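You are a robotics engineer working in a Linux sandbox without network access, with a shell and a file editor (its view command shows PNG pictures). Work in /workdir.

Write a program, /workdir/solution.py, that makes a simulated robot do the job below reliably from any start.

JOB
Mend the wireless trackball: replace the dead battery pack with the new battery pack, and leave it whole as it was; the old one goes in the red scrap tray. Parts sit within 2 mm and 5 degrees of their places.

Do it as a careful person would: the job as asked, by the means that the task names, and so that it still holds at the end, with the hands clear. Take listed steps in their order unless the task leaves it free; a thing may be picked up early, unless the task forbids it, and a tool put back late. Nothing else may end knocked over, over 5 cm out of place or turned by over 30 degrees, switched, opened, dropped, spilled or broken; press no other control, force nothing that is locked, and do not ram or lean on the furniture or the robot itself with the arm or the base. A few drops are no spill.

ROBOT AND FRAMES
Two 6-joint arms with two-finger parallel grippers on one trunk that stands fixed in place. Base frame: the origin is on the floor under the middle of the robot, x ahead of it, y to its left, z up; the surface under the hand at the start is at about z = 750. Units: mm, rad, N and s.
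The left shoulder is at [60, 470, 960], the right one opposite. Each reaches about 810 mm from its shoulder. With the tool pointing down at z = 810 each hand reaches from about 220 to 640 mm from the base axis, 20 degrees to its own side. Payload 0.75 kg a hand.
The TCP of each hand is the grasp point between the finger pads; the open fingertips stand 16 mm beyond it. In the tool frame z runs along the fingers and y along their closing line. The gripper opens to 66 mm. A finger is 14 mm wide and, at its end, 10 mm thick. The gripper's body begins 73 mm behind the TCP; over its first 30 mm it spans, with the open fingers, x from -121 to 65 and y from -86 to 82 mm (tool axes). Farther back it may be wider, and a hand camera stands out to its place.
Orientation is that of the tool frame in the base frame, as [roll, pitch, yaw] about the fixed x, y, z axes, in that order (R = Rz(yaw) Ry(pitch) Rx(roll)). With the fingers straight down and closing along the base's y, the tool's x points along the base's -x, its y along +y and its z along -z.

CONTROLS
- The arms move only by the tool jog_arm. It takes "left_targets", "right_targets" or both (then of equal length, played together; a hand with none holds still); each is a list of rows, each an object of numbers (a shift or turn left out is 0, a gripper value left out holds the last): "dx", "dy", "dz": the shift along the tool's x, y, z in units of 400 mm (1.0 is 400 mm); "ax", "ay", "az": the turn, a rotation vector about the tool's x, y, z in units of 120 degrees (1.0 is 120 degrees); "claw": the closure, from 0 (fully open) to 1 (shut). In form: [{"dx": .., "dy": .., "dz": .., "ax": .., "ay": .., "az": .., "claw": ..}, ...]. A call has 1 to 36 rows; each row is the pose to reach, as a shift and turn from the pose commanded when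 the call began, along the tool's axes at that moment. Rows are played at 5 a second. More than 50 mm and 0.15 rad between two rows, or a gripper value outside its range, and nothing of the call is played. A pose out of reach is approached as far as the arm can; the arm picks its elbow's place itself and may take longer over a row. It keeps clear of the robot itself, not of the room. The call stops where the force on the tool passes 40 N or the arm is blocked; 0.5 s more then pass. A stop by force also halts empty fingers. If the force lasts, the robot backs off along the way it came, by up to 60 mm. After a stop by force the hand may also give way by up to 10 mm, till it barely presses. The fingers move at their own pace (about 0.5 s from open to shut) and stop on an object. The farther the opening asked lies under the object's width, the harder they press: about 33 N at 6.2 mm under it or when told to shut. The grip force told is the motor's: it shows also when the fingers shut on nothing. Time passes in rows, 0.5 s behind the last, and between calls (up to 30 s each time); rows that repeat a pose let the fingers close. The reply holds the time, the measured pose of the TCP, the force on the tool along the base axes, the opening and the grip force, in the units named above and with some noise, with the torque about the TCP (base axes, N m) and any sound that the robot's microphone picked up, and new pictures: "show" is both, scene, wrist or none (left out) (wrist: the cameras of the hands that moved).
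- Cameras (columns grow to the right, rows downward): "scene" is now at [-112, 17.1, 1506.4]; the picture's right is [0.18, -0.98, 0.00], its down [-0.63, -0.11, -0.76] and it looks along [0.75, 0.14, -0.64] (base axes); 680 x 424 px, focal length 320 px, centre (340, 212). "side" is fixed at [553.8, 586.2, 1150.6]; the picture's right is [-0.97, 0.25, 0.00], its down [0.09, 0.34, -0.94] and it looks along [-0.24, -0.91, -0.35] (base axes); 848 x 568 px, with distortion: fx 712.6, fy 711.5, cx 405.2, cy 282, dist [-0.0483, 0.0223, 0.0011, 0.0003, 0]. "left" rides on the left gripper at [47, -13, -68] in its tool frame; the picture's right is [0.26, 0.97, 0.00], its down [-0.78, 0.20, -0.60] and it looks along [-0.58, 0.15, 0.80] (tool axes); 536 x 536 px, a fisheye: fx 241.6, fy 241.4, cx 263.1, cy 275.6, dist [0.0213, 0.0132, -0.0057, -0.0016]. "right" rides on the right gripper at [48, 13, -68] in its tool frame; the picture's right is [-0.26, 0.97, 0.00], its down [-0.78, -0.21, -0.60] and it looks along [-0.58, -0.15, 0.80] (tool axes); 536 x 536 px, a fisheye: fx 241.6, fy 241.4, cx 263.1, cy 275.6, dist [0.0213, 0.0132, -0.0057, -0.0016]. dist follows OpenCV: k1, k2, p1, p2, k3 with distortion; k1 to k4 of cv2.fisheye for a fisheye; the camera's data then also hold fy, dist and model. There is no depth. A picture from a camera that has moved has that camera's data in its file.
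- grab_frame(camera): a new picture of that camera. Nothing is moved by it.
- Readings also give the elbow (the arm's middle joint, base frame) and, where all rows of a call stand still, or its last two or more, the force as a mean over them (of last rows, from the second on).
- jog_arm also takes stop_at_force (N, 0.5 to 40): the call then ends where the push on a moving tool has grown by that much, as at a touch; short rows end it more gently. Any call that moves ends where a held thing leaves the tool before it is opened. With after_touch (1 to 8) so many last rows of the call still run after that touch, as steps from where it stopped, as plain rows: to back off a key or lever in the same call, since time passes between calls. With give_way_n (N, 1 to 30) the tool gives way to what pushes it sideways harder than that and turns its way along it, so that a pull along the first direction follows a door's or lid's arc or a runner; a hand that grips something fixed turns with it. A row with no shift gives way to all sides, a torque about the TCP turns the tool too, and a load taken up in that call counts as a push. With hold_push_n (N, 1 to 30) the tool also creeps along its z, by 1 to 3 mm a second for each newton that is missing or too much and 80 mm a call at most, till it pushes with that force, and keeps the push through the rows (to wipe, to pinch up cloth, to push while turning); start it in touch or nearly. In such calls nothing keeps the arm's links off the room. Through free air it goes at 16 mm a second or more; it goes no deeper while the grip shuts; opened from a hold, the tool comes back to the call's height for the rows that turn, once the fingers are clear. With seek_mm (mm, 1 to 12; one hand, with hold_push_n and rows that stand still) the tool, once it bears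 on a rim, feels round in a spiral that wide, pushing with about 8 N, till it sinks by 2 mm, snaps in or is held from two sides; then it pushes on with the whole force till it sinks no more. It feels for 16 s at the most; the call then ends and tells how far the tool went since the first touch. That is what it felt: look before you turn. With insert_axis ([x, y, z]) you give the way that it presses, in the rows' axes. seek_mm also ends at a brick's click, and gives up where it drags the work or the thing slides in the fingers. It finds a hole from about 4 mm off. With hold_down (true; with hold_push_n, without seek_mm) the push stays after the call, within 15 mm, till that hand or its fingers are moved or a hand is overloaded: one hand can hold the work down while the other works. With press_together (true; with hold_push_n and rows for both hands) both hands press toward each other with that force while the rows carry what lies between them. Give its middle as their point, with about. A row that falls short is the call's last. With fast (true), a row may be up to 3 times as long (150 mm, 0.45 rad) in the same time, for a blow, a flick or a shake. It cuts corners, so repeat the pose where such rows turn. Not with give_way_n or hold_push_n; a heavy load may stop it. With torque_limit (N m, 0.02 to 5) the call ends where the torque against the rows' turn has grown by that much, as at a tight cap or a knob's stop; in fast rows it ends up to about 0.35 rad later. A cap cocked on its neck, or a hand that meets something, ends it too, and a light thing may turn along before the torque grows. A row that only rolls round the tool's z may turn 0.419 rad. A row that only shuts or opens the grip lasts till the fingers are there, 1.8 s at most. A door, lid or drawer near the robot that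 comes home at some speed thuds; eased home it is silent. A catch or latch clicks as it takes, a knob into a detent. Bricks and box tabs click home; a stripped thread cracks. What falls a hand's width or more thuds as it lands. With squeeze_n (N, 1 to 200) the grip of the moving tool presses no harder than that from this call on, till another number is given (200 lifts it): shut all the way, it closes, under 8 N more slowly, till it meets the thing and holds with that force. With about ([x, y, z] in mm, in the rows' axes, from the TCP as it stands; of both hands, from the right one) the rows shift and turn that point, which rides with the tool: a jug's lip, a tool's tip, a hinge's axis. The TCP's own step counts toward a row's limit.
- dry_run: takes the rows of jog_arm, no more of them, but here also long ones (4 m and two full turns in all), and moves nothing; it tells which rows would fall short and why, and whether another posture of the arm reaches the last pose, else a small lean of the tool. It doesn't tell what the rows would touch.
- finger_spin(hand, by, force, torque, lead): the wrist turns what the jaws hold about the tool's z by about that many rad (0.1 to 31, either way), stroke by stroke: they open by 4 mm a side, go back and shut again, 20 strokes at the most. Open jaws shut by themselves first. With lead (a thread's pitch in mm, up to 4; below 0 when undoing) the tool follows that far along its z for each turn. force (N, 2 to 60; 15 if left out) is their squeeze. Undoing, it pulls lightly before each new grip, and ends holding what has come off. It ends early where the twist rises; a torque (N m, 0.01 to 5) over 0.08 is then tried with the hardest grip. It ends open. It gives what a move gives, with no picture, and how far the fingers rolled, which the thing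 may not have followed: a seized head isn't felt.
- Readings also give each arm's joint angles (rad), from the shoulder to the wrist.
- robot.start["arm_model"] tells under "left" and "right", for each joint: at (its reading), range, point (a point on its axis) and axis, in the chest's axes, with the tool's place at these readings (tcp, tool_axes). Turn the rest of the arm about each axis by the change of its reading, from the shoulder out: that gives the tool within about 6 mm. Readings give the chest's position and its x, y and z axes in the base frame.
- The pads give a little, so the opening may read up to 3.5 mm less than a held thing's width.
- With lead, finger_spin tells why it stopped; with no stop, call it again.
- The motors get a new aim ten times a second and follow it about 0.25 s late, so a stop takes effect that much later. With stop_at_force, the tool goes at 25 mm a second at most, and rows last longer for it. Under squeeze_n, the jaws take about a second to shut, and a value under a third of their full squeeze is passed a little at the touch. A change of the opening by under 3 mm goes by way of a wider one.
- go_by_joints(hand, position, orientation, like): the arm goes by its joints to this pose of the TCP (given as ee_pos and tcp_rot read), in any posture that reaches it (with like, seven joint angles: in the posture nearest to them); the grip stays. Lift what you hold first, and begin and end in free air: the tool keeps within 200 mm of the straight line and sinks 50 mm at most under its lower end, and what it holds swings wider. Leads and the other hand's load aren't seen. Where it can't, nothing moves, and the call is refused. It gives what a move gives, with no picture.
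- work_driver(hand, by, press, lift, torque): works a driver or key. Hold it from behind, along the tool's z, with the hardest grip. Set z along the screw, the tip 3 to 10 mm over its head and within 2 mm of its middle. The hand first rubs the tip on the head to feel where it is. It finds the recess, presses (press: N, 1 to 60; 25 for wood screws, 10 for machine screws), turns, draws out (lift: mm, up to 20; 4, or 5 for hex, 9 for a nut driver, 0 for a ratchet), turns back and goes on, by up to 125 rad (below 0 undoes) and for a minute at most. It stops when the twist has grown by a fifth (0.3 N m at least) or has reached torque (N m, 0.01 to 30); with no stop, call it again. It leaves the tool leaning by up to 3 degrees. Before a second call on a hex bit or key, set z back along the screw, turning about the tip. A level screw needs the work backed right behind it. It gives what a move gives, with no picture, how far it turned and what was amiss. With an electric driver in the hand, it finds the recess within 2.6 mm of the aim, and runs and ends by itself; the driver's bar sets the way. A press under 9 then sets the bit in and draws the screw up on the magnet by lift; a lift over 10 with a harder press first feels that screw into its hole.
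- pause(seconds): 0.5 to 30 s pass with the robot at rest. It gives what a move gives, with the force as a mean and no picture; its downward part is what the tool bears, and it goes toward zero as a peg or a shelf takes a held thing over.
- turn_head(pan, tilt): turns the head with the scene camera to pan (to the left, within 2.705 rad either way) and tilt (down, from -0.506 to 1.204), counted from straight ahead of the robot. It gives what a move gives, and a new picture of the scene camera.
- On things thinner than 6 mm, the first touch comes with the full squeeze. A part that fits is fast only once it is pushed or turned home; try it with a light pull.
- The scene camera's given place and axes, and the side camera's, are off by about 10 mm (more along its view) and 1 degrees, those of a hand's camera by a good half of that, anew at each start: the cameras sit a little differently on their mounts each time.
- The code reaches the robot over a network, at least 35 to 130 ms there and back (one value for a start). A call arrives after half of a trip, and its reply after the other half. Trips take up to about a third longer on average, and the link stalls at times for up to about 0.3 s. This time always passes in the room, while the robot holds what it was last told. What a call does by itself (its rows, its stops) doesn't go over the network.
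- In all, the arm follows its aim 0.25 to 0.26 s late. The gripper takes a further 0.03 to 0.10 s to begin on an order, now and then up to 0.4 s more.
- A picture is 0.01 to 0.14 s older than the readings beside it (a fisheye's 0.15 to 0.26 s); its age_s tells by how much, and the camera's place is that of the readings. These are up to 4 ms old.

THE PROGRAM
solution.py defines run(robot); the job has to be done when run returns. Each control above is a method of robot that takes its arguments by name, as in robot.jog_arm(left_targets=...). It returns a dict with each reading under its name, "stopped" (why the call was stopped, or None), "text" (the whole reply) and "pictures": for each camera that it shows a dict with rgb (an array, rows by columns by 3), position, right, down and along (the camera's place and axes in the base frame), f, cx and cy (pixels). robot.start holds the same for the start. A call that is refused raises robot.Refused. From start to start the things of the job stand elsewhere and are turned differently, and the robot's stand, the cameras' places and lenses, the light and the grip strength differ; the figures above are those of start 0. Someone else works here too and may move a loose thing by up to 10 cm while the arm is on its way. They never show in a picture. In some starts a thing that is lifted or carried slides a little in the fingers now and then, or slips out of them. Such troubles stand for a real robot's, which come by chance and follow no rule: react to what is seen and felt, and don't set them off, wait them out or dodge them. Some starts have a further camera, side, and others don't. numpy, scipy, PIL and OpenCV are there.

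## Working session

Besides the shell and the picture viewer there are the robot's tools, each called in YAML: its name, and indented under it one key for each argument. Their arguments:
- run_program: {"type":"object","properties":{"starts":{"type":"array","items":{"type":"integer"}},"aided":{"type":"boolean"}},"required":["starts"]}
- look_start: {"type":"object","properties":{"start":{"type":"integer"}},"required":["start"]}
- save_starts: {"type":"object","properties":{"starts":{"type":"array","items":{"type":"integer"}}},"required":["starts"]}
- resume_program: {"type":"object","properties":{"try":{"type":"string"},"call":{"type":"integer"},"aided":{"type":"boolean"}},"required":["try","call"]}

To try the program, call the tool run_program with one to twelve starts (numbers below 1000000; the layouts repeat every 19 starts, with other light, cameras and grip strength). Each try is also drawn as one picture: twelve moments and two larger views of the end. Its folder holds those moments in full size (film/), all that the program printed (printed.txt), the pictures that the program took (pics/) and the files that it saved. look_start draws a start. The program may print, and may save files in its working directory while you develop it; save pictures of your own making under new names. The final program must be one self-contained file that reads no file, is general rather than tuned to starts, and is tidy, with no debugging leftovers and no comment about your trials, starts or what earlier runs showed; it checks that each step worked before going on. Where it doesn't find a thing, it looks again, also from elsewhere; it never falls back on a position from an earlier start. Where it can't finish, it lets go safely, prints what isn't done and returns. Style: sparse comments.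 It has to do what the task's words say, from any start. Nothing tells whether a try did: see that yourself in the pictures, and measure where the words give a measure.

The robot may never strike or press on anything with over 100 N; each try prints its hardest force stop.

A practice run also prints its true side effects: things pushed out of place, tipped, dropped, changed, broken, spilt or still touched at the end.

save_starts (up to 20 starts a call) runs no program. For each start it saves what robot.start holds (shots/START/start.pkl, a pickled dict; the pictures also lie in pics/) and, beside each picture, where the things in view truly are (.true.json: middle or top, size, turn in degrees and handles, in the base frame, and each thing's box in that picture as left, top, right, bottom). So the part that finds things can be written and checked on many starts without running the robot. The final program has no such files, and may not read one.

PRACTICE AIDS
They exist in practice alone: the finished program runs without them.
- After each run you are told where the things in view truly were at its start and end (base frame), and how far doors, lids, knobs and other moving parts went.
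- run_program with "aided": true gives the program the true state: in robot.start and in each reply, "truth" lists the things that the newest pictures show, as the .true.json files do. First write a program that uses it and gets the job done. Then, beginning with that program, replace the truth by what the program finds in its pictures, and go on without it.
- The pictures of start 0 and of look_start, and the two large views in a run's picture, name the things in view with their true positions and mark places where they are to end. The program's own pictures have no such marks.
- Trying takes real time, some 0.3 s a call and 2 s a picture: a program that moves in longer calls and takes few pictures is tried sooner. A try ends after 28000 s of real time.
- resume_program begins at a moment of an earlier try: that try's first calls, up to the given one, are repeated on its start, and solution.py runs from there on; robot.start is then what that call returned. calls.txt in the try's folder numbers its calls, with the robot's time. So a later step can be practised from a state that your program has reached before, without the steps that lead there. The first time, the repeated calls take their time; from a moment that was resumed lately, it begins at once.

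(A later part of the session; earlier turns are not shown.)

View /workdir/v/scenes0.png

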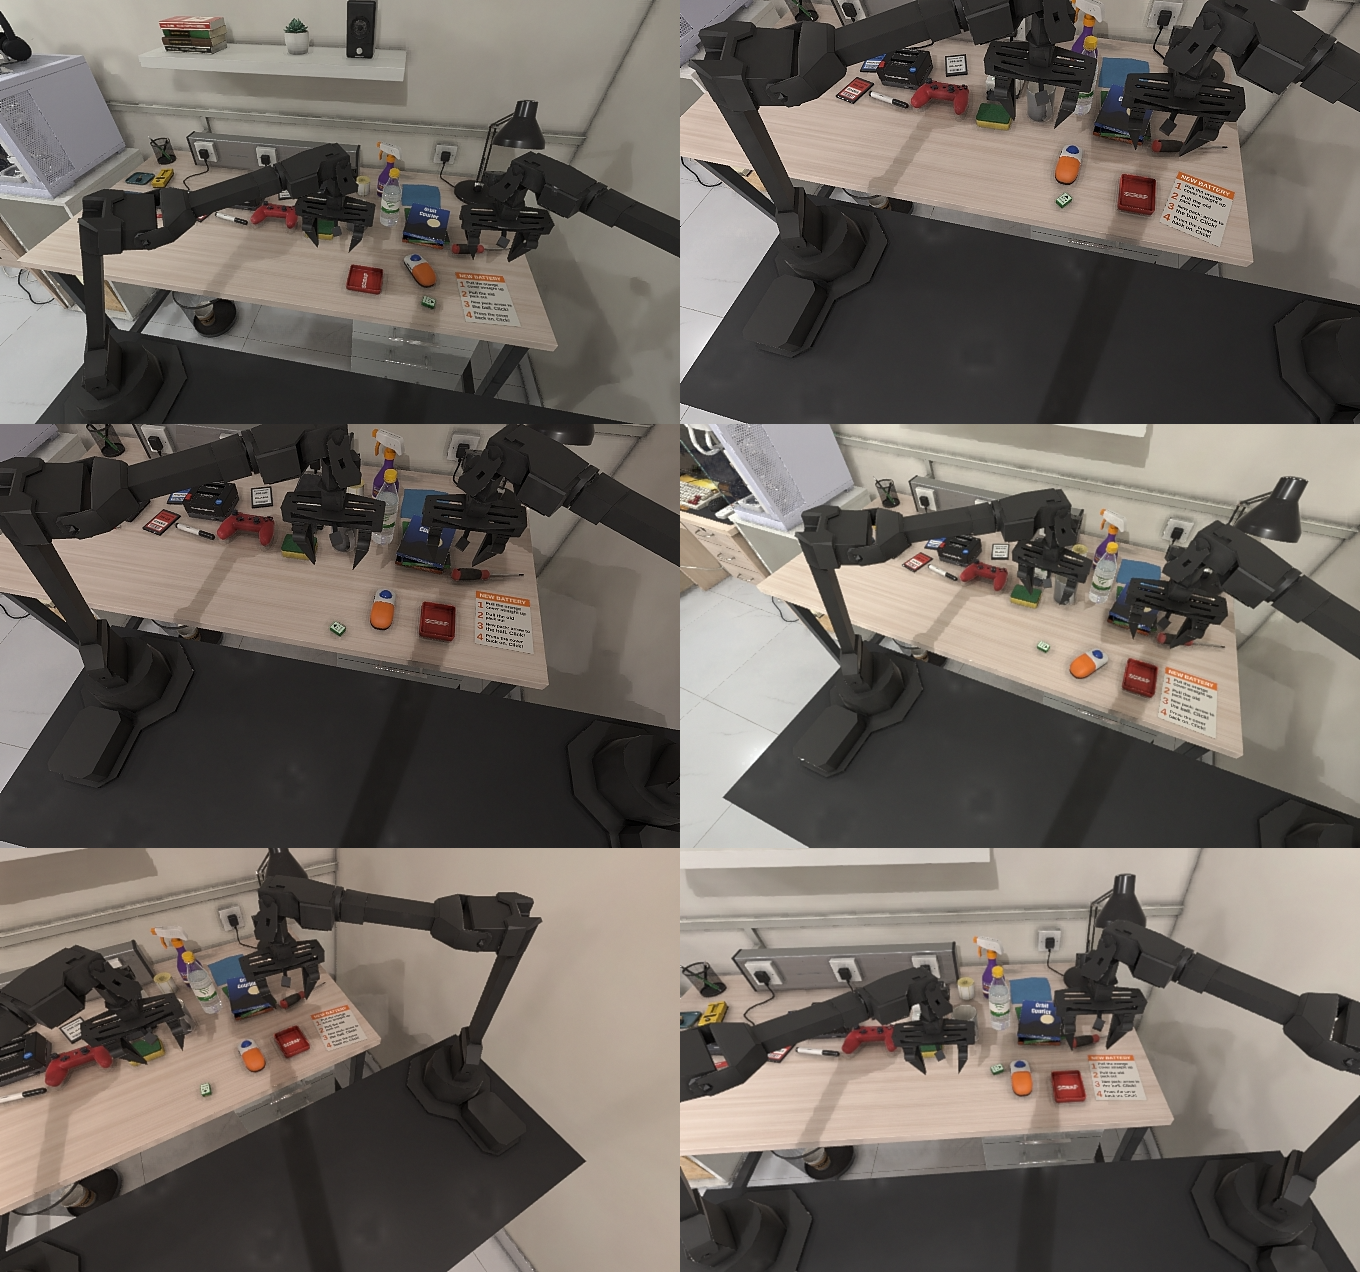

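View /workdir/v/scenes12.png

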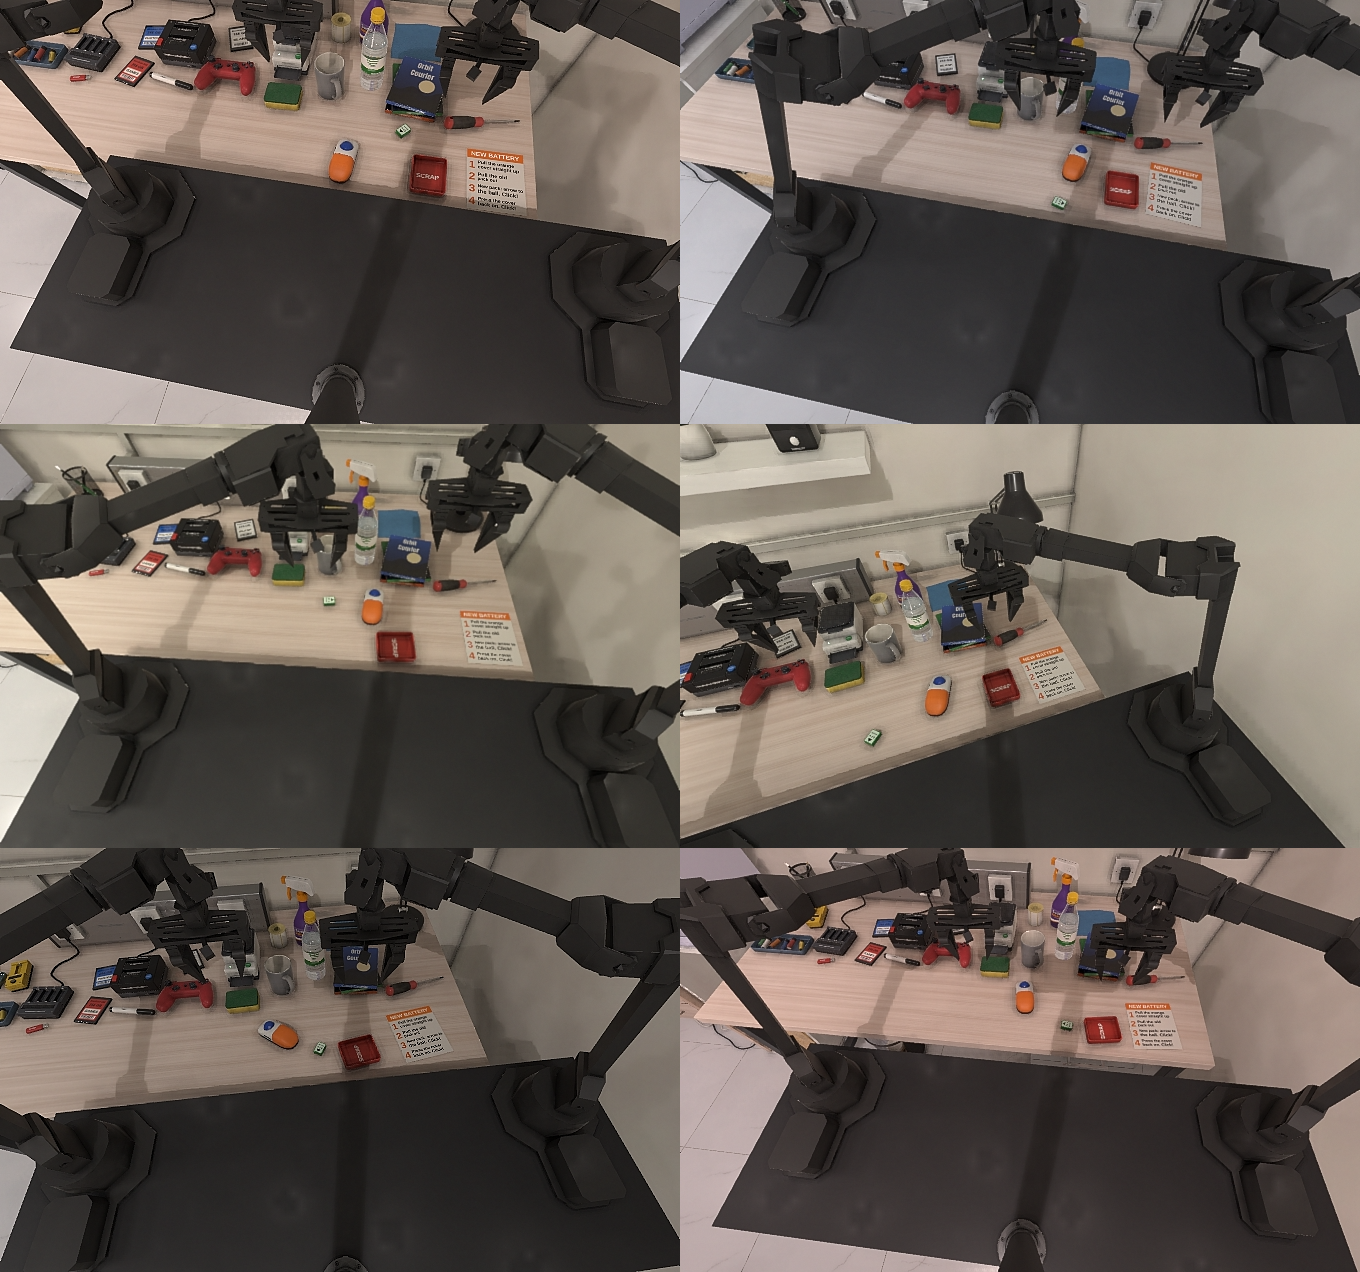

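```bash
cd /workdir; python3 -c "
from PIL import Image
import json
W=Image.new('RGB',(1500,1000))
for j,i in enumerate([0,1,2,6,11,12]):
    t={x['name']:x for x in json.load(open(f'shots/{i}/pics/000_side.true.json'))['things']}
    b=t['wireless trackball']['box']; c=((b[0]+b[2])//2,(b[1]+b[3])//2)
    im=Image.open(f'shots/{i}/pics/000_side.png').crop((c[0]-100,c[1]-100,c[0]+100,c[1]+100)).resize((500,500),Image.BICUBIC)
    W.paste(im,(j%3*500,j//3*500))
W.save('v/a.png')
"
```

```text
(no output)
```

View /workdir/v/a.png

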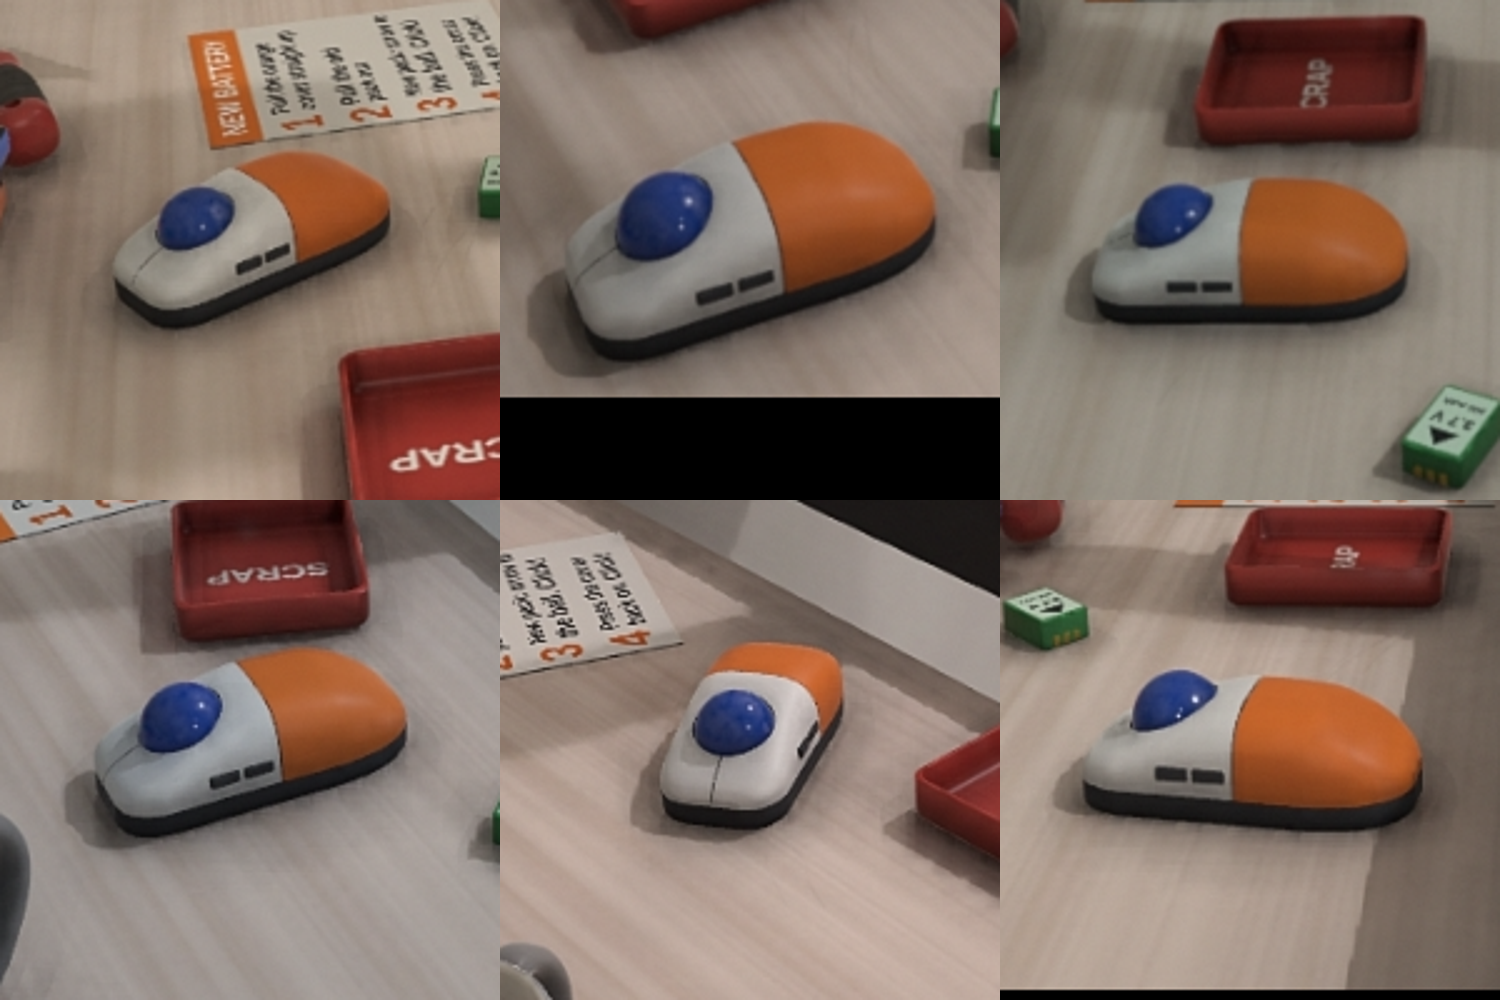

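```bash
cd /workdir; cat > solution.py <<'E'
import numpy as np, os, pickle, sys
from scipy.spatial.transform import Rotation as Rot
np.set_printoptions(precision=2,suppress=True,linewidth=200)
def down(yaw):
    return Rot.from_euler('z',yaw).as_matrix()@np.diag([-1.,1,-1])
class Arm:
    def __init__(s,robot,h):
        s.r=robot;s.h=h;s.read(robot.start);s.cp=s.p.copy();s.cR=s.R.copy()
    def read(s,r):
        s.p=np.array(r[s.h+'_ee_pos']);s.R=Rot.from_euler('xyz',r[s.h+'_tcp_rot']).as_matrix();s.last=r
    def move(s,p,R=None,claw=None,step=30,hold=1,**kw):
        R=s.cR if R is None else R
        d=s.cR.T@(np.array(p)-s.cp);w=Rot.from_matrix(s.cR.T@R).as_rotvec()
        n=max(1,int(np.ceil(max(np.linalg.norm(d)/step,np.linalg.norm(w)/0.12))))
        rows=[]
        for i in list(range(1,n+1))+[n]*hold:
            a=d*i/n/400;b=w*i/n/np.radians(120)
            row=dict(dx=a[0],dy=a[1],dz=a[2],ax=b[0],ay=b[1],az=b[2])
            if claw is not None: row['claw']=claw
            rows.append({k:float(v) for k,v in row.items()})
        r=s.r.jog_arm(**{s.h+'_targets':rows},**kw)
        s.cp=np.array(p,float);s.cR=R;s.read(r)
        print(s.h,'cmd',s.cp,'err',s.p-s.cp,'rot',np.degrees(Rot.from_matrix(s.R@R.T).as_rotvec()),'F',r[s.h+'_ft_force'],r[s.h+'_opening'],r['stopped'],r['clock'])
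        return r
def run(robot):
    print(os.getcwd(),os.listdir('.'),sys.path, [a for a in dir(robot)])
    T={t['name']:t for t in robot.start['truth']}
    print(T)
    c=np.array(T['palm cover']['centre']);yaw=np.radians(T['palm cover']['yaw']+90)
    L=Arm(robot,'left');A=Arm(robot,'right')
    L.move([300,300,1050])
    for z in (950,880,840,815):
        r=A.move([c[0],c[1],z],down(yaw),show='both')
    print(r['text'])
    print({k:v for k,v in r.items() if k not in('pictures','text')})
    for d in ([1,0,0],[2,0,0],[3,0,0],[5,0,0],[3,0,0],[0,0,0],[0,1,0],[0,2,0],[0,4,0],[0,2,0],[0,0,0],[0,0,2],[0,0,4],[0,0,8],[0,0,4],[0,0,0]):
        A.move(np.array([c[0],c[1],815])+d)
    A.move([c[0],c[1],840],claw=0.5,hold=3,show='wrist')
    A.move([c[0],c[1],840],claw=1,hold=3,show='wrist')
    r=robot.grab_frame(camera='side');print(r['text'])
    r=robot.dry_run(right_targets=[dict(dx=-1.)]);print(r)
E
```

```text
(no output)
```

run_program:
  starts: [2]
  aided: true

```text
start 2: the program ran to its end; ended at 29 s after 25 calls; force stops 0; side effects: none; picture: runs/002_start2/film.png
truly, at the start (base frame, mm): wireless trackball middle [401.0, 5.0, 772.0], turned -91.0 degrees; new battery pack middle [318.0, 109.0, 757.0], turned -27.0 degrees; palm cover middle [370.0, 6.0, 775.0], turned -91.0 degrees; red scrap tray top [390.0, -135.0, 754.0], turned -90.0 degrees; scrap tray middle [390.0, -135.0, 760.0], turned -90.0 degrees; instruction card middle [432.0, -303.0, 751.0], turned -91.0 degrees; lid middle [670.0, 45.0, 960.0], turned -90.0 degrees; cross screwdriver middle [575.0, -265.0, 765.0], turned -76.0 degrees; game case middle [650.0, -86.0, 785.0], turned -101.0 degrees; game case middle [650.0, -83.0, 771.0], turned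 -84.0 degrees; water bottle middle [670.0, 45.0, 856.0], turned -90.0 degrees; game case middle [650.0, -80.0, 757.0], turned -95.0 degrees; mug middle [610.0, 145.0, 797.0], turned -150.0 degrees
truly, at the end (base frame, mm): wireless trackball middle [401.0, 5.0, 772.0], turned -91.0 degrees; new battery pack middle [318.0, 109.0, 757.0], turned -27.0 degrees; palm cover middle [370.0, 6.0, 775.0], turned -91.0 degrees; red scrap tray top [390.0, -135.0, 754.0], turned -90.0 degrees; scrap tray middle [390.0, -135.0, 760.0], turned -90.0 degrees; mug middle [610.0, 145.0, 797.0], turned -150.0 degrees; game case middle [650.0, -86.0, 785.0], turned -101.0 degrees; game case middle [650.0, -83.0, 771.0], turned -84.0 degrees; water bottle middle [670.0, 45.0, 856.0], turned -90.0 degrees; game case middle [650.0, -80.0, 757.0], turned -95.0 degrees; sponge middle [568.0, 275.0, 766.0]; instruction card middle [432.0, -303.0, 751.0], turned -91.0 degrees; lid middle [670.0, 45.0, 960.0], turned -90.0 degrees; cross screwdriver middle [575.0, -265.0, 765.0], turned -76.0 degrees; print button middle [682.0, 254.0, 803.0], slid to -0.0 (shut 0.0, open 2.0); top pedestal drawer middle [593.0, -80.0, 503.0], slid to 0.0 (shut 0.0, open 455.0)
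truly, parts that move: red game controller right stick turns from -22 (shut) to 22 (open) degrees: 0 at the start, 0 to 0 on the way, 0 at the end; top pedestal drawer slides from 0 (shut) to 455 (open) mm: 0 at the start, 0 to 0 on the way, 0 at the end; print button slides from 0 (shut) to 2 (open) mm: -0 at the start, -0 to -0 on the way, -0 at the end
nd 0.0 rad; no clear posture reaches the last pose from here)', 'truth': [{'name': 'wireless trackball', 'centre': [401.0, 5.0, 772.0], 'size': [58.0, 122.0, 44.0], 'yaw': -91.0, 'tilt': 0, 'foot_top_z': [750.0, 794.0]}, {'name': 'new battery pack', 'centre': [318.0, 109.0, 757.0], 'size': [24.0, 34.0, 14.0], 'yaw': -27.0, 'tilt': 0, 'foot_top_z': [750.0, 764.0]}, {'name': 'palm cover', 'centre': [370.0, 6.0, 775.0], 'size': [58.0, 61.0, 29.0], 'yaw': -91.0, 'tilt': 0, 'foot_top_z': [760.0, 789.0]}, {'name': 'red scrap tray', 'top': [390.0, -135.0, 754.0], 'size': [76.0, 90.0], 'yaw': -90.0}, {'name': 'scrap tray', 'centre': [390.0, -135.0, 760.0], 'size': [85.0, 100.0, 20.0], 'yaw': -90.0, 'tilt': 0, 'foot_top_z': [750.0, 770.0]}, {'name': 'mug', 'centre': [610.0, 145.0, 797.0], 'size': [116.0, 78.0, 95.0], 'yaw': -150.0, 'tilt': 0, 'foot_top_z': [750.0, 845.0], 'handles': [[564.0, 118.0, 805.0]]}, {'name': 'game case', 'centre': [650.0, -86.0, 785.0], 'size': [135.0, 170.0, 14.0], 'yaw': -101.0, 'tilt': 0, 'foot_top_z': [778.0, 792.0]}, {'name': 'game case', 'centre': [650.0, -83.0, 771.0], 'size': [135.0, 170.0, 14.0], 'yaw': -84.0, 'tilt': 0, 'foot_top_z': [764.0, 778.0]}, {'name': 'water bottle', 'centre': [670.0, 45.0, 856.0], 'size': [64.0, 64.0, 213.0], 'yaw': -90.0, 'tilt': 0, 'foot_top_z': [750.0, 963.0]}, {'name': 'game case', 'centre': [650.0, -80.0, 757.0], 'size': [135.0, 170.0, 14.0], 'yaw': -95.0, 'tilt':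 0, 'foot_top_z': [750.0, 764.0]}, {'name': 'sponge', 'centre': [568.0, 275.0, 766.0], 'corners': [[600.0, 231.0, 753.0], [596.0, 321.0, 753.0], [537.0, 319.0, 767.0], [540.0, 229.0, 779.0]], 'top_z': 782.0}, {'name': 'instruction card', 'centre': [432.0, -303.0, 751.0], 'size': [140.0, 170.0, 2.0], 'yaw': -91.0, 'tilt': 0, 'foot_top_z': [750.0, 751.0]}, {'name': 'lid', 'centre': [670.0, 45.0, 960.0], 'size': [32.0, 32.0, 13.0], 'yaw': -90.0, 'tilt': 0, 'foot_top_z': [953.0, 966.0]}, {'name': 'cross screwdriver', 'centre': [575.0, -265.0, 765.0], 'size': [204.0, 34.0, 31.0], 'yaw': -76.0, 'tilt': 0, 'foot_top_z': [750.0, 781.0], 'handles': [[561.0, -210.0, 765.0]]}, {'name': 'print button', 'centre': [682.0, 254.0, 803.0], 'handles': [[682.0, 254.0, 804.0]], 'moves': 'slides', 'axis': [0.0, 0.0, -1.0], 'now': -0.0, 'shut_open': [0.0, 2.0]}, {'name': 'top pedestal drawer', 'centre': [593.0, -80.0, 503.0], 'handles': [[352.0, -80.0, 516.0]], 'moves': 'slides', 'axis': [-1.0, 0.0, 0.0], 'now': 0.0, 'shut_open': [0.0, 455.0]}], 'pictures': {}}
```

```bash
cd /workdir; ls -R runs/002_start2; cut -c1-900 runs/002_start2/printed.txt; cut -c1-200 runs/002_start2/calls.txt | head
```

```text
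runs/002_start2:
calls.txt
film
film.png
pics
printed.txt
solution.py

runs/002_start2/film:
00_0s.png
01_4s.png
02_4s.png
03_6s.png
04_7s.png
05_8s.png
06_8s.png
07_14s.png
08_19s.png
09_24s.png
10_24s.png
11_29s.png

runs/002_start2/pics:
000_left.json
000_left.png
000_right.json
000_right.png
000_scene.json
000_scene.png
000_side.json
000_side.png
002_right.json
002_right.png
002_scene.json
002_scene.png
003_right.json
003_right.png
003_scene.json
003_scene.png
004_right.json
004_right.png
004_scene.json
004_scene.png
005_right.json
005_right.png
005_scene.json
005_scene.png
025_right.json
025_right.png
026_right.json
026_right.png
027_side.json
027_side.png
{'wireless trackball': {'name': 'wireless trackball', 'centre': [401.0, 5.0, 772.0], 'size': [58.0, 122.0, 44.0], 'yaw': -91.0, 'tilt': 0, 'foot_top_z': [750.0, 794.0]}, 'new battery pack': {'name': 'new battery pack', 'centre': [318.0, 109.0, 757.0], 'size': [24.0, 34.0, 14.0], 'yaw': -27.0, 'tilt': 0, 'foot_top_z': [750.0, 764.0]}, 'palm cover': {'name': 'palm cover', 'centre': [370.0, 6.0, 775.0], 'size': [58.0, 61.0, 29.0], 'yaw': -91.0, 'tilt': 0, 'foot_top_z': [760.0, 789.0]}, 'red scrap tray': {'name': 'red scrap tray', 'top': [390.0, -135.0, 754.0], 'size': [76.0, 90.0], 'yaw': -90.0}, 'scrap tray': {'name': 'scrap tray', 'centre': [390.0, -135.0, 760.0], 'size': [85.0, 100.0, 20.0], 'yaw': -90.0, 'tilt': 0, 'foot_top_z': [750.0, 770.0]}, 'instruction card': {'name': 'instruction card', 'centre': [432.0, -303.0, 751.0], 'size': [140.0, 170.0, 2.0], 'yaw': -91.0, 'tilt': 0, 'foot_
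left cmd [ 300.  300. 1050.] err [ 0.9 -1.2 -3. ] rot [ 0.06  0.52 -0.  ] F [4.5, -4.0, 3.2] 65.9 None 2.3
right cmd [370.   6. 950.] err [1.5 1.1 5.8] rot [ 0.48 -0.52  0.22] F [-4.5, -7.8, -1.3] 65.8 None 4.3
right cmd [370.   6. 880.] err [1.7 1.3 6.2] rot [ 0.31 -0.41  0.22] F [1.6, 2.1, 2.6] 65.8 None 5.8
right cmd [370.   6. 840.] err [2.2 2.3 8.3] rot [ 0.37 -0.52  0.11] F [2.0, 2.0, 3.2] 65.8 None 7.1
right cmd [370.   6. 815.] err [2.2 1.9 8. ] rot [ 0.37 -0.52  0.22] F [1.7, 1.3, 3.7] 65.8 None 8.1
clock: 8.1
left_ee_pos: [300.3, 299.5, 1046.6]
left_tcp_rot: [3.13, -0.018, 3.142]
left_ft_force: [4.1, -3.5, 1.3]
left_moment: [0.1, 0.05, 0.0]
left_opening: 65.9
left_gripper_force: 0.0
left_joint angles: [0.616, -0.197, 0.0, 1.833, 0.002, 1.529, 0.614]
left_elbow: [62.4, 470.6, 1263.7]
right_ee_pos: [372.2, 7.9, 823.0]
right_tcp_rot: [3.135, 0.009, 3.128]
right_ft_force: [1.7, 1.3, 3.7]
right_moment: [-0.12, 0.13, 0.0]
right_opening: 65.8
right_gripper_force: 0.0
right_joint angles: [0.993, 0.934, 0.0, 0.866, -0.002, 1.332, 1.007]
right_elbow: [211.7, -236.1, 1088.5]
right joints allow a turn about the tool's z of: [1.92, -4.014]
chest position: [0.1, -0.0, 959.9]
chest axes: [[1.0, 0.0, 0.0], [0.0, 1.0, 0.0], [0.0, 0.0, 1.0]]
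head pan, tilt: [0.19, 1.019]
{'stopped': None, 'clock': 8.1, 'left_ee_pos': [300.3, 299.5, 1046.6], 'left_tcp_rot': [3.13, -0.018, 3.142], 'left_ft_force': [4.1, -3.5, 1.3], 'left_moment': [0.1, 0.05, 0.0], 'left_opening': 65.9, 'left_gripper_force': 0.0, 'left_joint angles': [0.616, -0.197, 0.0, 1.833, 0.002, 1.529, 0.614], 'left_elbow': [62.4, 470.6, 1263.7], 'right_ee_pos': [372.2, 7.9, 823.0], 'right_tcp_rot': [3.135, 0.009, 3.128], 'right_ft_force': [1.7, 1.3, 3.7], 'right_moment': [-0.12, 0.13, 0.0], 'right_opening': 65.8, 'right_gripper_force': 0.0, 'right_joint angles': [0.993, 0.934, 0.0, 0.866, -0.002, 1.332, 1.007], 'right_elbow': [211.7, -236.1, 1088.5], "right joints allow a turn about the tool's z of": [1.92, -4.014], 'chest position': [0.1, -0.0, 959.9], 'chest axes': [[1.0, 0.0, 0.0], [0.0, 1.0, 0.0], [0.0, 0.0, 1.0]], 'head pan, tilt': [0.19, 1.019], 'truth': [{'name': 'wireless trackball', 'centre'
right cmd [371.   6. 815.] err [1.  1.7 7.2] rot [ 0.37 -0.41  0.22] F [0.3, -0.8, 2.9] 65.8 None 9.3
right cmd [372.   6. 815.] err [-0.3  1.7  6.1] rot [ 0.31 -0.41  0.22] F [-2.5, -4.6, 1.7] 65.8 None 10.3
right cmd [373.   6. 815.] err [-0.4  1.1  4. ] rot [ 0.09 -0.29  0.11] F [-7.1, -10.4, 0.7] 65.8 None 11.3
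right cmd [375.   6. 815.] err [-0.6  2.   4.4] rot [ 0.2  -0.29 -0.01] F [-8.5, -11.2, 0.5] 65.8 None 12.4
right cmd [373.   6. 815.] err [1.4 1.8 4.3] rot [ 0.2  -0.29 -0.01] F [0.1, -0.6, 0.7] 65.8 None 13.6
right cmd [370.   6. 815.] err [1.7 0.8 0.5] rot [-0.21 -0.11  0.11] F [4.1, 6.3, 1.2] 65.8 None 14.7
right cmd [370.   7. 815.] err [ 1.7 -0.1  0.4] rot [-0.21 -0.11  0.22] F [-4.1, -6.3, 0.2] 65.8 None 15.7
right cmd [370.   8. 815.] err [1.6 0.  1.8] rot [-0.09 -0.17  0.11] F [-6.1, -10.1, 0.5] 65.8 None 16.7
right cmd [370.  10. 815.] err [ 2.1 -0.2  4.1] rot [ 0.2  -0.29  0.11] F [-7.2, -12.3, -0.3] 65.8 None 17.7
right cmd [370.   8. 815.] err [2.  1.8 4. ] rot [ 0.09 -0.29  0.16] F [-0.1, -0.3, 0.7] 65.8 None 18.8
right cmd [370.   6. 815.] err [-0.1  0.8 -1.2] rot [-0.38  0.01  0.22] F [3.8, 6.0, 0.8] 65.8 None 19.9
right cmd [370.   6. 817.] err [-0.1  0.8 -3.3] rot [-0.38  0.01  0.22] F [-0.1, -0.7, -0.1] 65.8 None 20.9
right cmd [370.   6. 819.] err [-0.3  0.3 -5.2] rot [-0.49  0.12  0.22] F [-1.4, -2.3, -0.2] 65.8 None 21.9
right cmd [370.   6. 823.] err [-0.6 -0.8 -9.1] rot [-0.77  0.3   0.11] F [-0.2, 0.5, -2.4] 65.8 None 23.0
right cmd [370.   6. 819.] err [-0.4 -0.7 -4.9] rot [-0.78  0.18  0.11] F [0.8, 2.6, 0.7] 65.8 None 24.0
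right cmd [370.   6. 815.] err [ 0.1  0.5 -0.8] rot [-0.38  0.01  0.11] F [1.4, 3.0, 0.4] 65.8 None 25.1
right cmd [370.   6. 840.] err [ -2.6  -3.4 -21.6] rot [-1.68  1.17  0.07] F [-1.1, 0.0, -3.5] 32.9 None 26.6
right cmd [370.   6. 840.] err [ -2.1  -2.8 -18.8] rot [-1.45  0.94  0.12] F [5.8, 9.9, -1.6] 0.2 None 28.2
taken
{'stopped': None, 'text': 'right hand would fall short: row 1 (row 1: joint 2 at its end (1 is at the shoulder); short by 343.0 mm and 0.0 rad; no clear posture reaches the last pose from here)', 'right hand would fall short': 'row 1 (row 1: joint 2 at its end (1 is at the shoulder); short by 343.0 mm and 0.0 rad; no clear posture reaches the last pose from here)', 'truth': [{'name': 'wireless trackball', 'centre': [401.0, 5.0, 772.0], 'size': [58.0, 122.0, 44.0], 'yaw': -91.0, 'tilt': 0, 'foot_top_z': [750.0, 794.0]}, {'name': 'new battery pack', 'centre': [318.0, 109.0, 757.0], 'size': [24.0, 34.0, 14.0], 'yaw': -27.0, 'tilt': 0, 'foot_top_z': [750.0, 764.0]}, {'name': 'palm cover', 'centre': [370.0, 6.0, 775.0], 'size': [58.0, 61.0, 29.0], 'yaw': -91.0, 'tilt': 0, 'foot_top_z': [760.0, 789.0]}, {'name': 'red scrap tray', 'top': [390.0, -135.0, 754.0], 'size': [76.0, 90.0], 'yaw': -90.
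1 2.3 s jog_arm
2 4.3 s jog_arm
3 5.8 s jog_arm
4 7.1 s jog_arm
5 8.1 s jog_arm
6 9.3 s jog_arm
7 10.3 s jog_arm
8 11.3 s jog_arm
9 12.4 s jog_arm
10 13.6 s jog_arm
```

View /workdir/runs/002_start2/film.png

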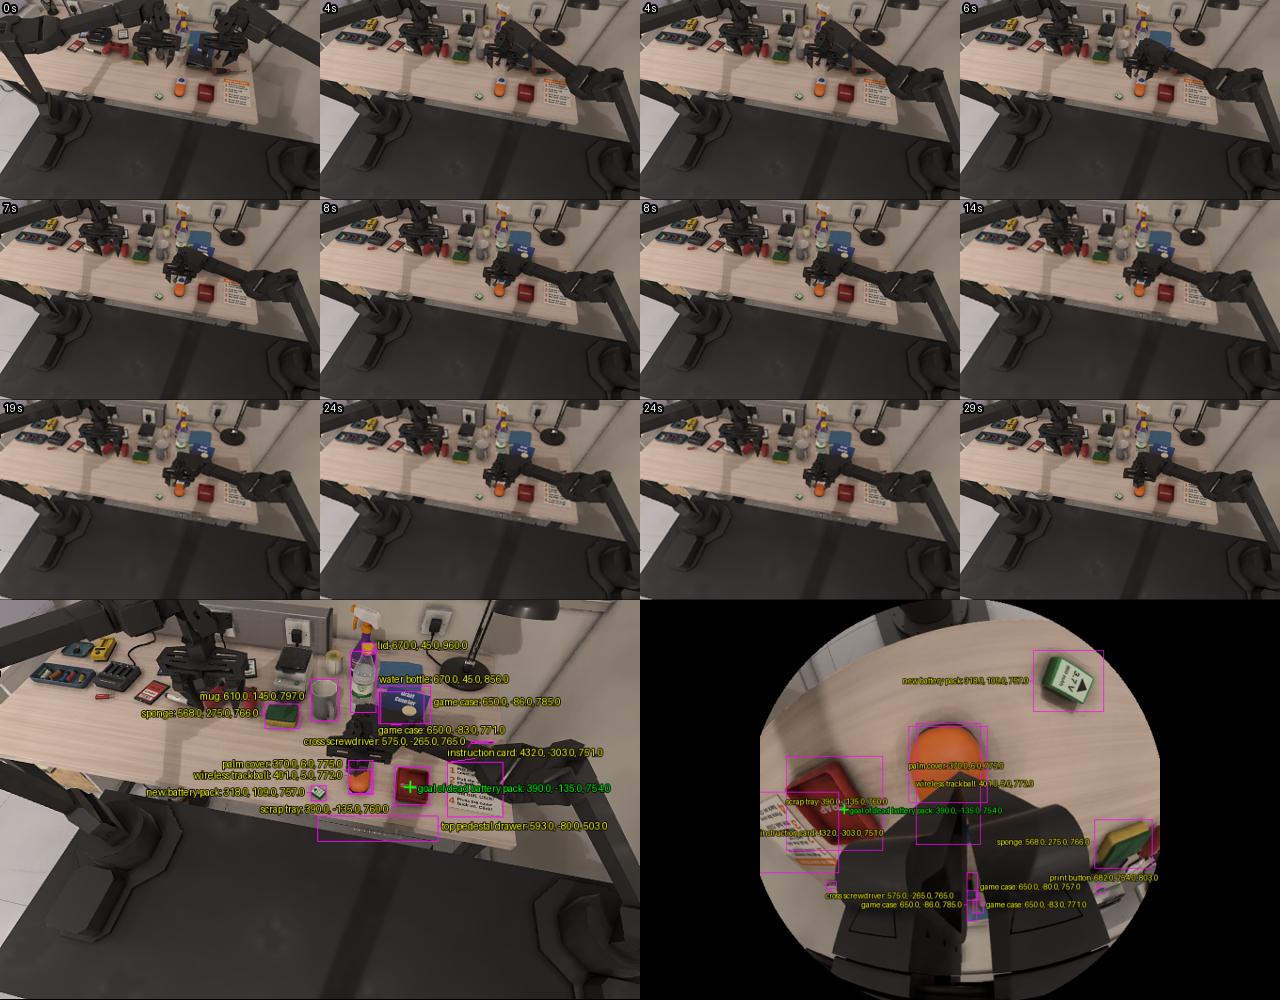

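```bash
cd /workdir; cat > mont.py <<'E'
import sys
from PIL import Image, ImageDraw
def mont(files,out,cols=3,crop=None,scale=1.0):
    ims=[]
    for f in files:
        im=Image.open(f).convert('RGB') if isinstance(f,str) else Image.fromarray(f)
        if crop: im=im.crop(crop)
        if scale!=1: im=im.resize((int(im.width*scale),int(im.height*scale)),Image.BICUBIC)
        if isinstance(f,str): ImageDraw.Draw(im).text((3,3),f.split('/')[-1],fill=(255,255,0))
        ims.append(im)
    w=max(i.width for i in ims);h=max(i.height for i in ims)
    W=Image.new('RGB',(w*min(cols,len(ims)),h*((len(ims)+cols-1)//cols)))
    for j,im in enumerate(ims): W.paste(im,(j%cols*w,j//cols*h))
    W.save(out)
if __name__=='__main__':
    import argparse
    a=argparse.ArgumentParser();a.add_argument('f',nargs='+');a.add_argument('-o',default='v/a.png');a.add_argument('-c',type=int,default=3);a.add_argument('-s',type=float,default=1);a.add_argument('-k',default=None)
    a=a.parse_args();mont(a.f,a.o,a.c,tuple(map(int,a.k.split(','))) if a.k else None,a.s)
E
python3 mont.py runs/002_start2/pics/{002,003,004,005,025,026}_right.png
```

```text
(no output)
```

View /workdir/v/a.png

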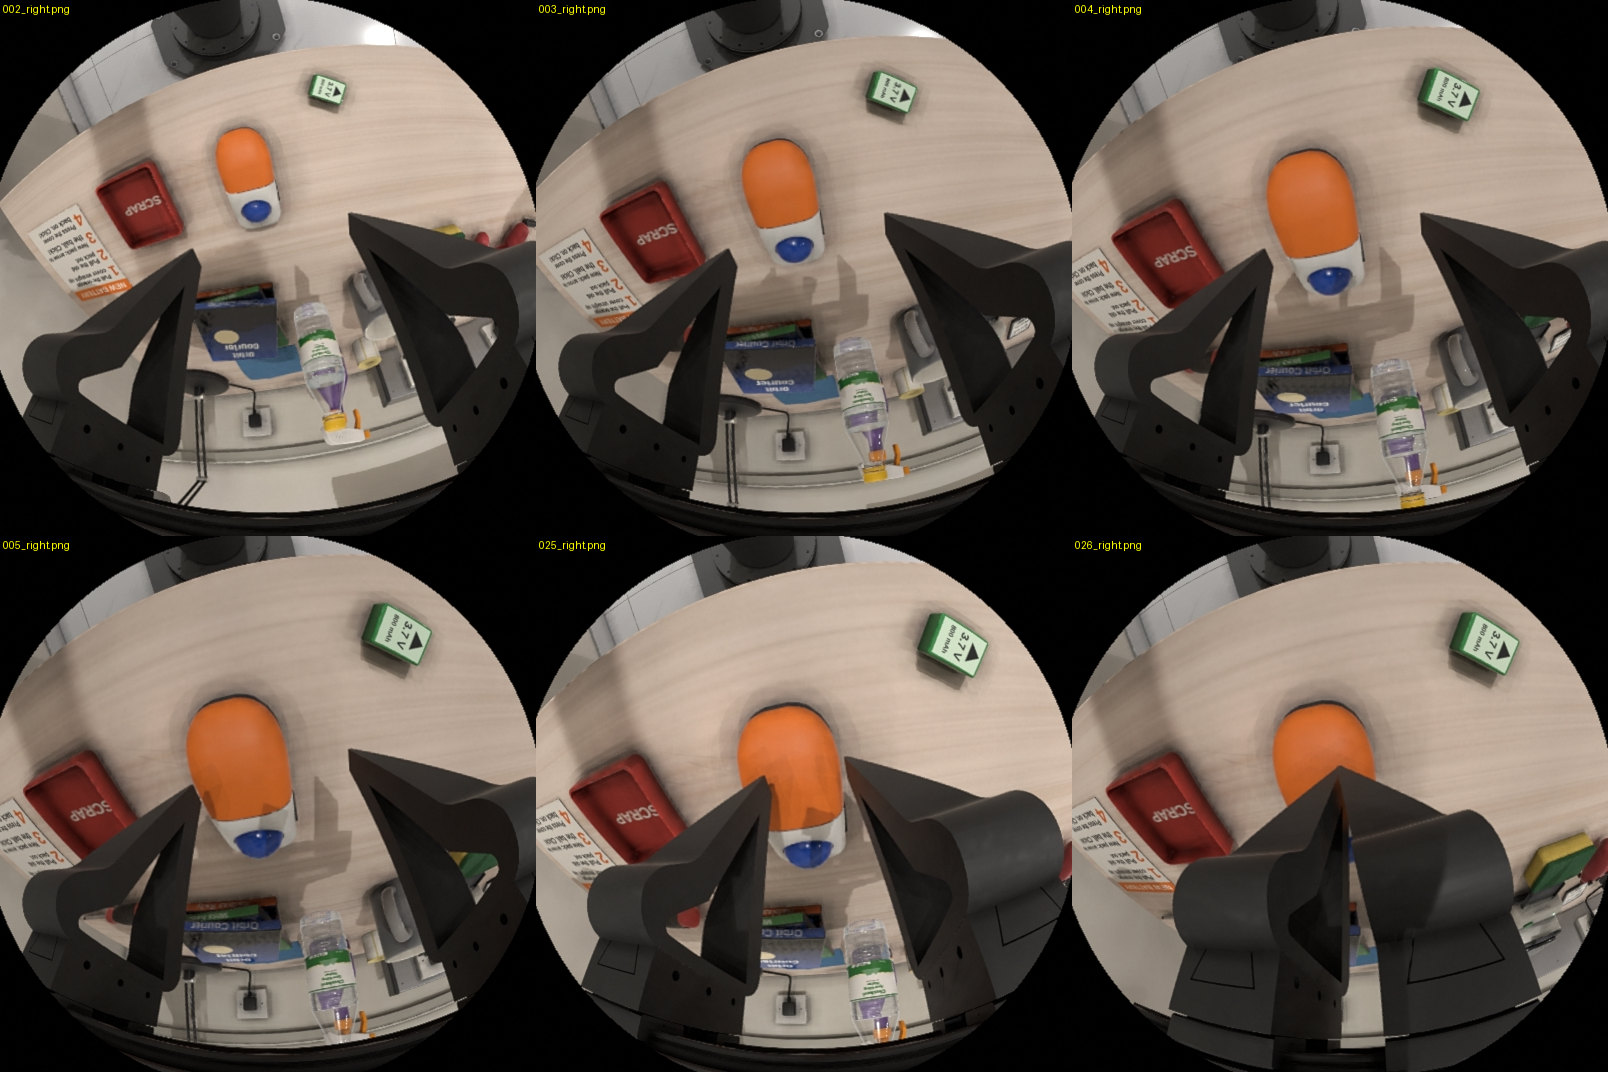

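View /workdir/runs/002_start2/pics/027_side.png

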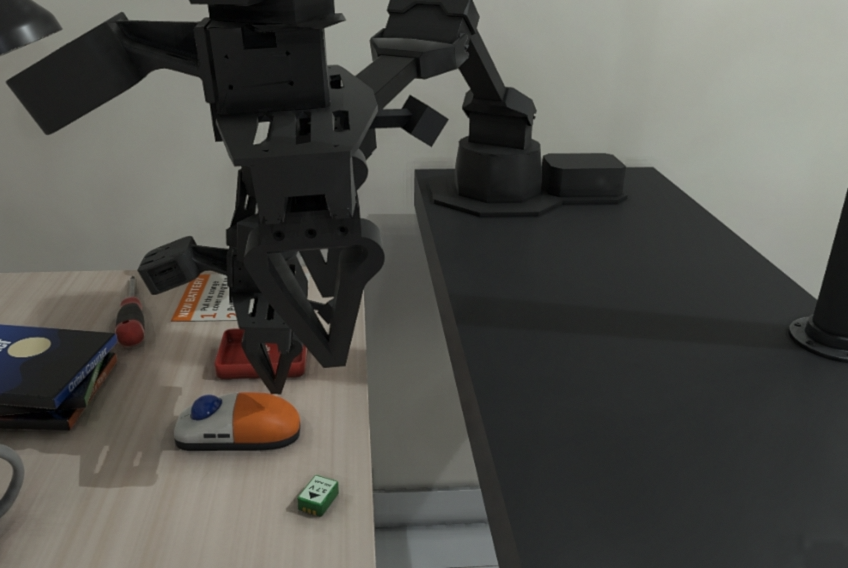

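```bash
cd /workdir; cat > dev.py <<'E'
import numpy as np, pickle
from scipy.spatial.transform import Rotation as Rot
np.set_printoptions(precision=2,suppress=True,linewidth=200)
def rv(w): return Rot.from_rotvec(w).as_matrix()
def vr(R): return Rot.from_matrix(R).as_rotvec()
def down(yaw): return rv([0,0,yaw])@np.diag([-1.,1,-1])
J6=[0,1,3,4,5,6]
class Kin:
    def __init__(s,start,h):
        m=start['arm_model'][h]
        C=np.array(start['chest axes']).T;c=np.array(start['chest position'])
        s.q0=np.array(m['at'])[J6];s.pt=np.array(m['point'])[J6]@C.T+c
        s.ax=np.array(m['axis'])[J6]@C.T;s.ax/=np.linalg.norm(s.ax,axis=1)[:,None]
        s.p0=C@m['tcp']+c;s.R0=Rot.from_matrix(C@np.array(m['tool_axes']).T).as_matrix()
        s.range=np.array(m['range'])[J6]
    def fk(s,q,jac=False):
        R=np.eye(3);t=np.zeros(3);A=[];P=[]
        for a,p,d in zip(s.ax,s.pt,q-s.q0):
            A.append(R@a);P.append(R@p+t)
            Q=rv(a*d);t=R@(p-Q@p)+t;R=R@Q
        p=R@s.p0+t;R=R@s.R0
        if not jac: return p,R
        A=np.array(A);P=np.array(P)
        return p,R,np.vstack([np.cross(A,p-P).T,A.T])
    def ik(s,p,R,q):
        q=np.array(q,float)
        for _ in range(30):
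            a,B,J=s.fk(q,True);e=np.r_[p-a,vr(R@B.T)]
            d=np.linalg.solve(J,e);q+=d*min(1,0.3/max(abs(d).max(),1e-9))
            if abs(d).max()<1e-7:break
        return q
class Arm:
    def __init__(s,robot,h):
        s.r=robot;s.h=h;s.k=Kin(robot.start,h);s.read(robot.start);s.cp=s.p.copy();s.cR=s.R.copy();s.log=[]
    def read(s,r):
        s.p=np.array(r[s.h+'_ee_pos']);s.R=Rot.from_euler('xyz',r[s.h+'_tcp_rot']).as_matrix();s.last=r
        s.qr=np.array(r[s.h+'_joint angles'])[J6];s.q=s.k.ik(s.p,s.R,s.qr)
    def move(s,p,R=None,claw=None,step=30,hold=1,**kw):
        R=s.cR if R is None else R
        d=s.cR.T@(np.array(p)-s.cp);w=vr(s.cR.T@R)
        n=max(1,int(np.ceil(max(np.linalg.norm(d)/step,np.linalg.norm(w)/0.12))))
        rows=[]
        for i in list(range(1,n+1))+[n]*hold:
            a=d*i/n/400;b=w*i/n/np.radians(120)
            row=dict(dx=a[0],dy=a[1],dz=a[2],ax=b[0],ay=b[1],az=b[2])
            if claw is not None: row['claw']=claw
            rows.append({k:float(v) for k,v in row.items()})
        r=s.r.jog_arm(**{s.h+'_targets':rows},**kw)
        s.cp=np.array(p,float);s.cR=R;s.read(r)
        s.qc=s.k.ik(s.cp,s.cR,s.q)
        return r
E
cat > solution.py <<'E'
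import sys; sys.path.insert(0,'/workdir')
from dev import *
def run(robot):
    L=Arm(robot,'left');A=Arm(robot,'right')
    L.move([300,300,1050])
    A.move([370,0,880],down(0))
    q0=A.qc.copy()
    def show(r): print('%5.1f'%r['clock'],'cmd',np.round((A.qc-q0)*1e3,1),'q',np.round((A.q-q0)*1e3,1),'lag',np.round((A.qc-A.q)*1e3,1),'F',r['right_ft_force'],np.round((A.q-A.qr)*1e3,1))
    for a in [0,0,5,10,15,20,25,30,35,40,45,50,50,50,50,45,40,35,30,25,20,15,10,5,0,-5,-10,-15,-20,-20,-20,-21,-22,-23,-24,-25,-26,40,40,40,40,-20,-20,-20]:
        r=A.move(*A.k.fk(q0+a*1e-3*np.array([1,-1,-1,1,1,1])));show(r)
    for i in range(3):
        r=robot.pause(seconds=5);A.read(r);show(r)
    print(r['text'])
E
```

```text
(no output)
```

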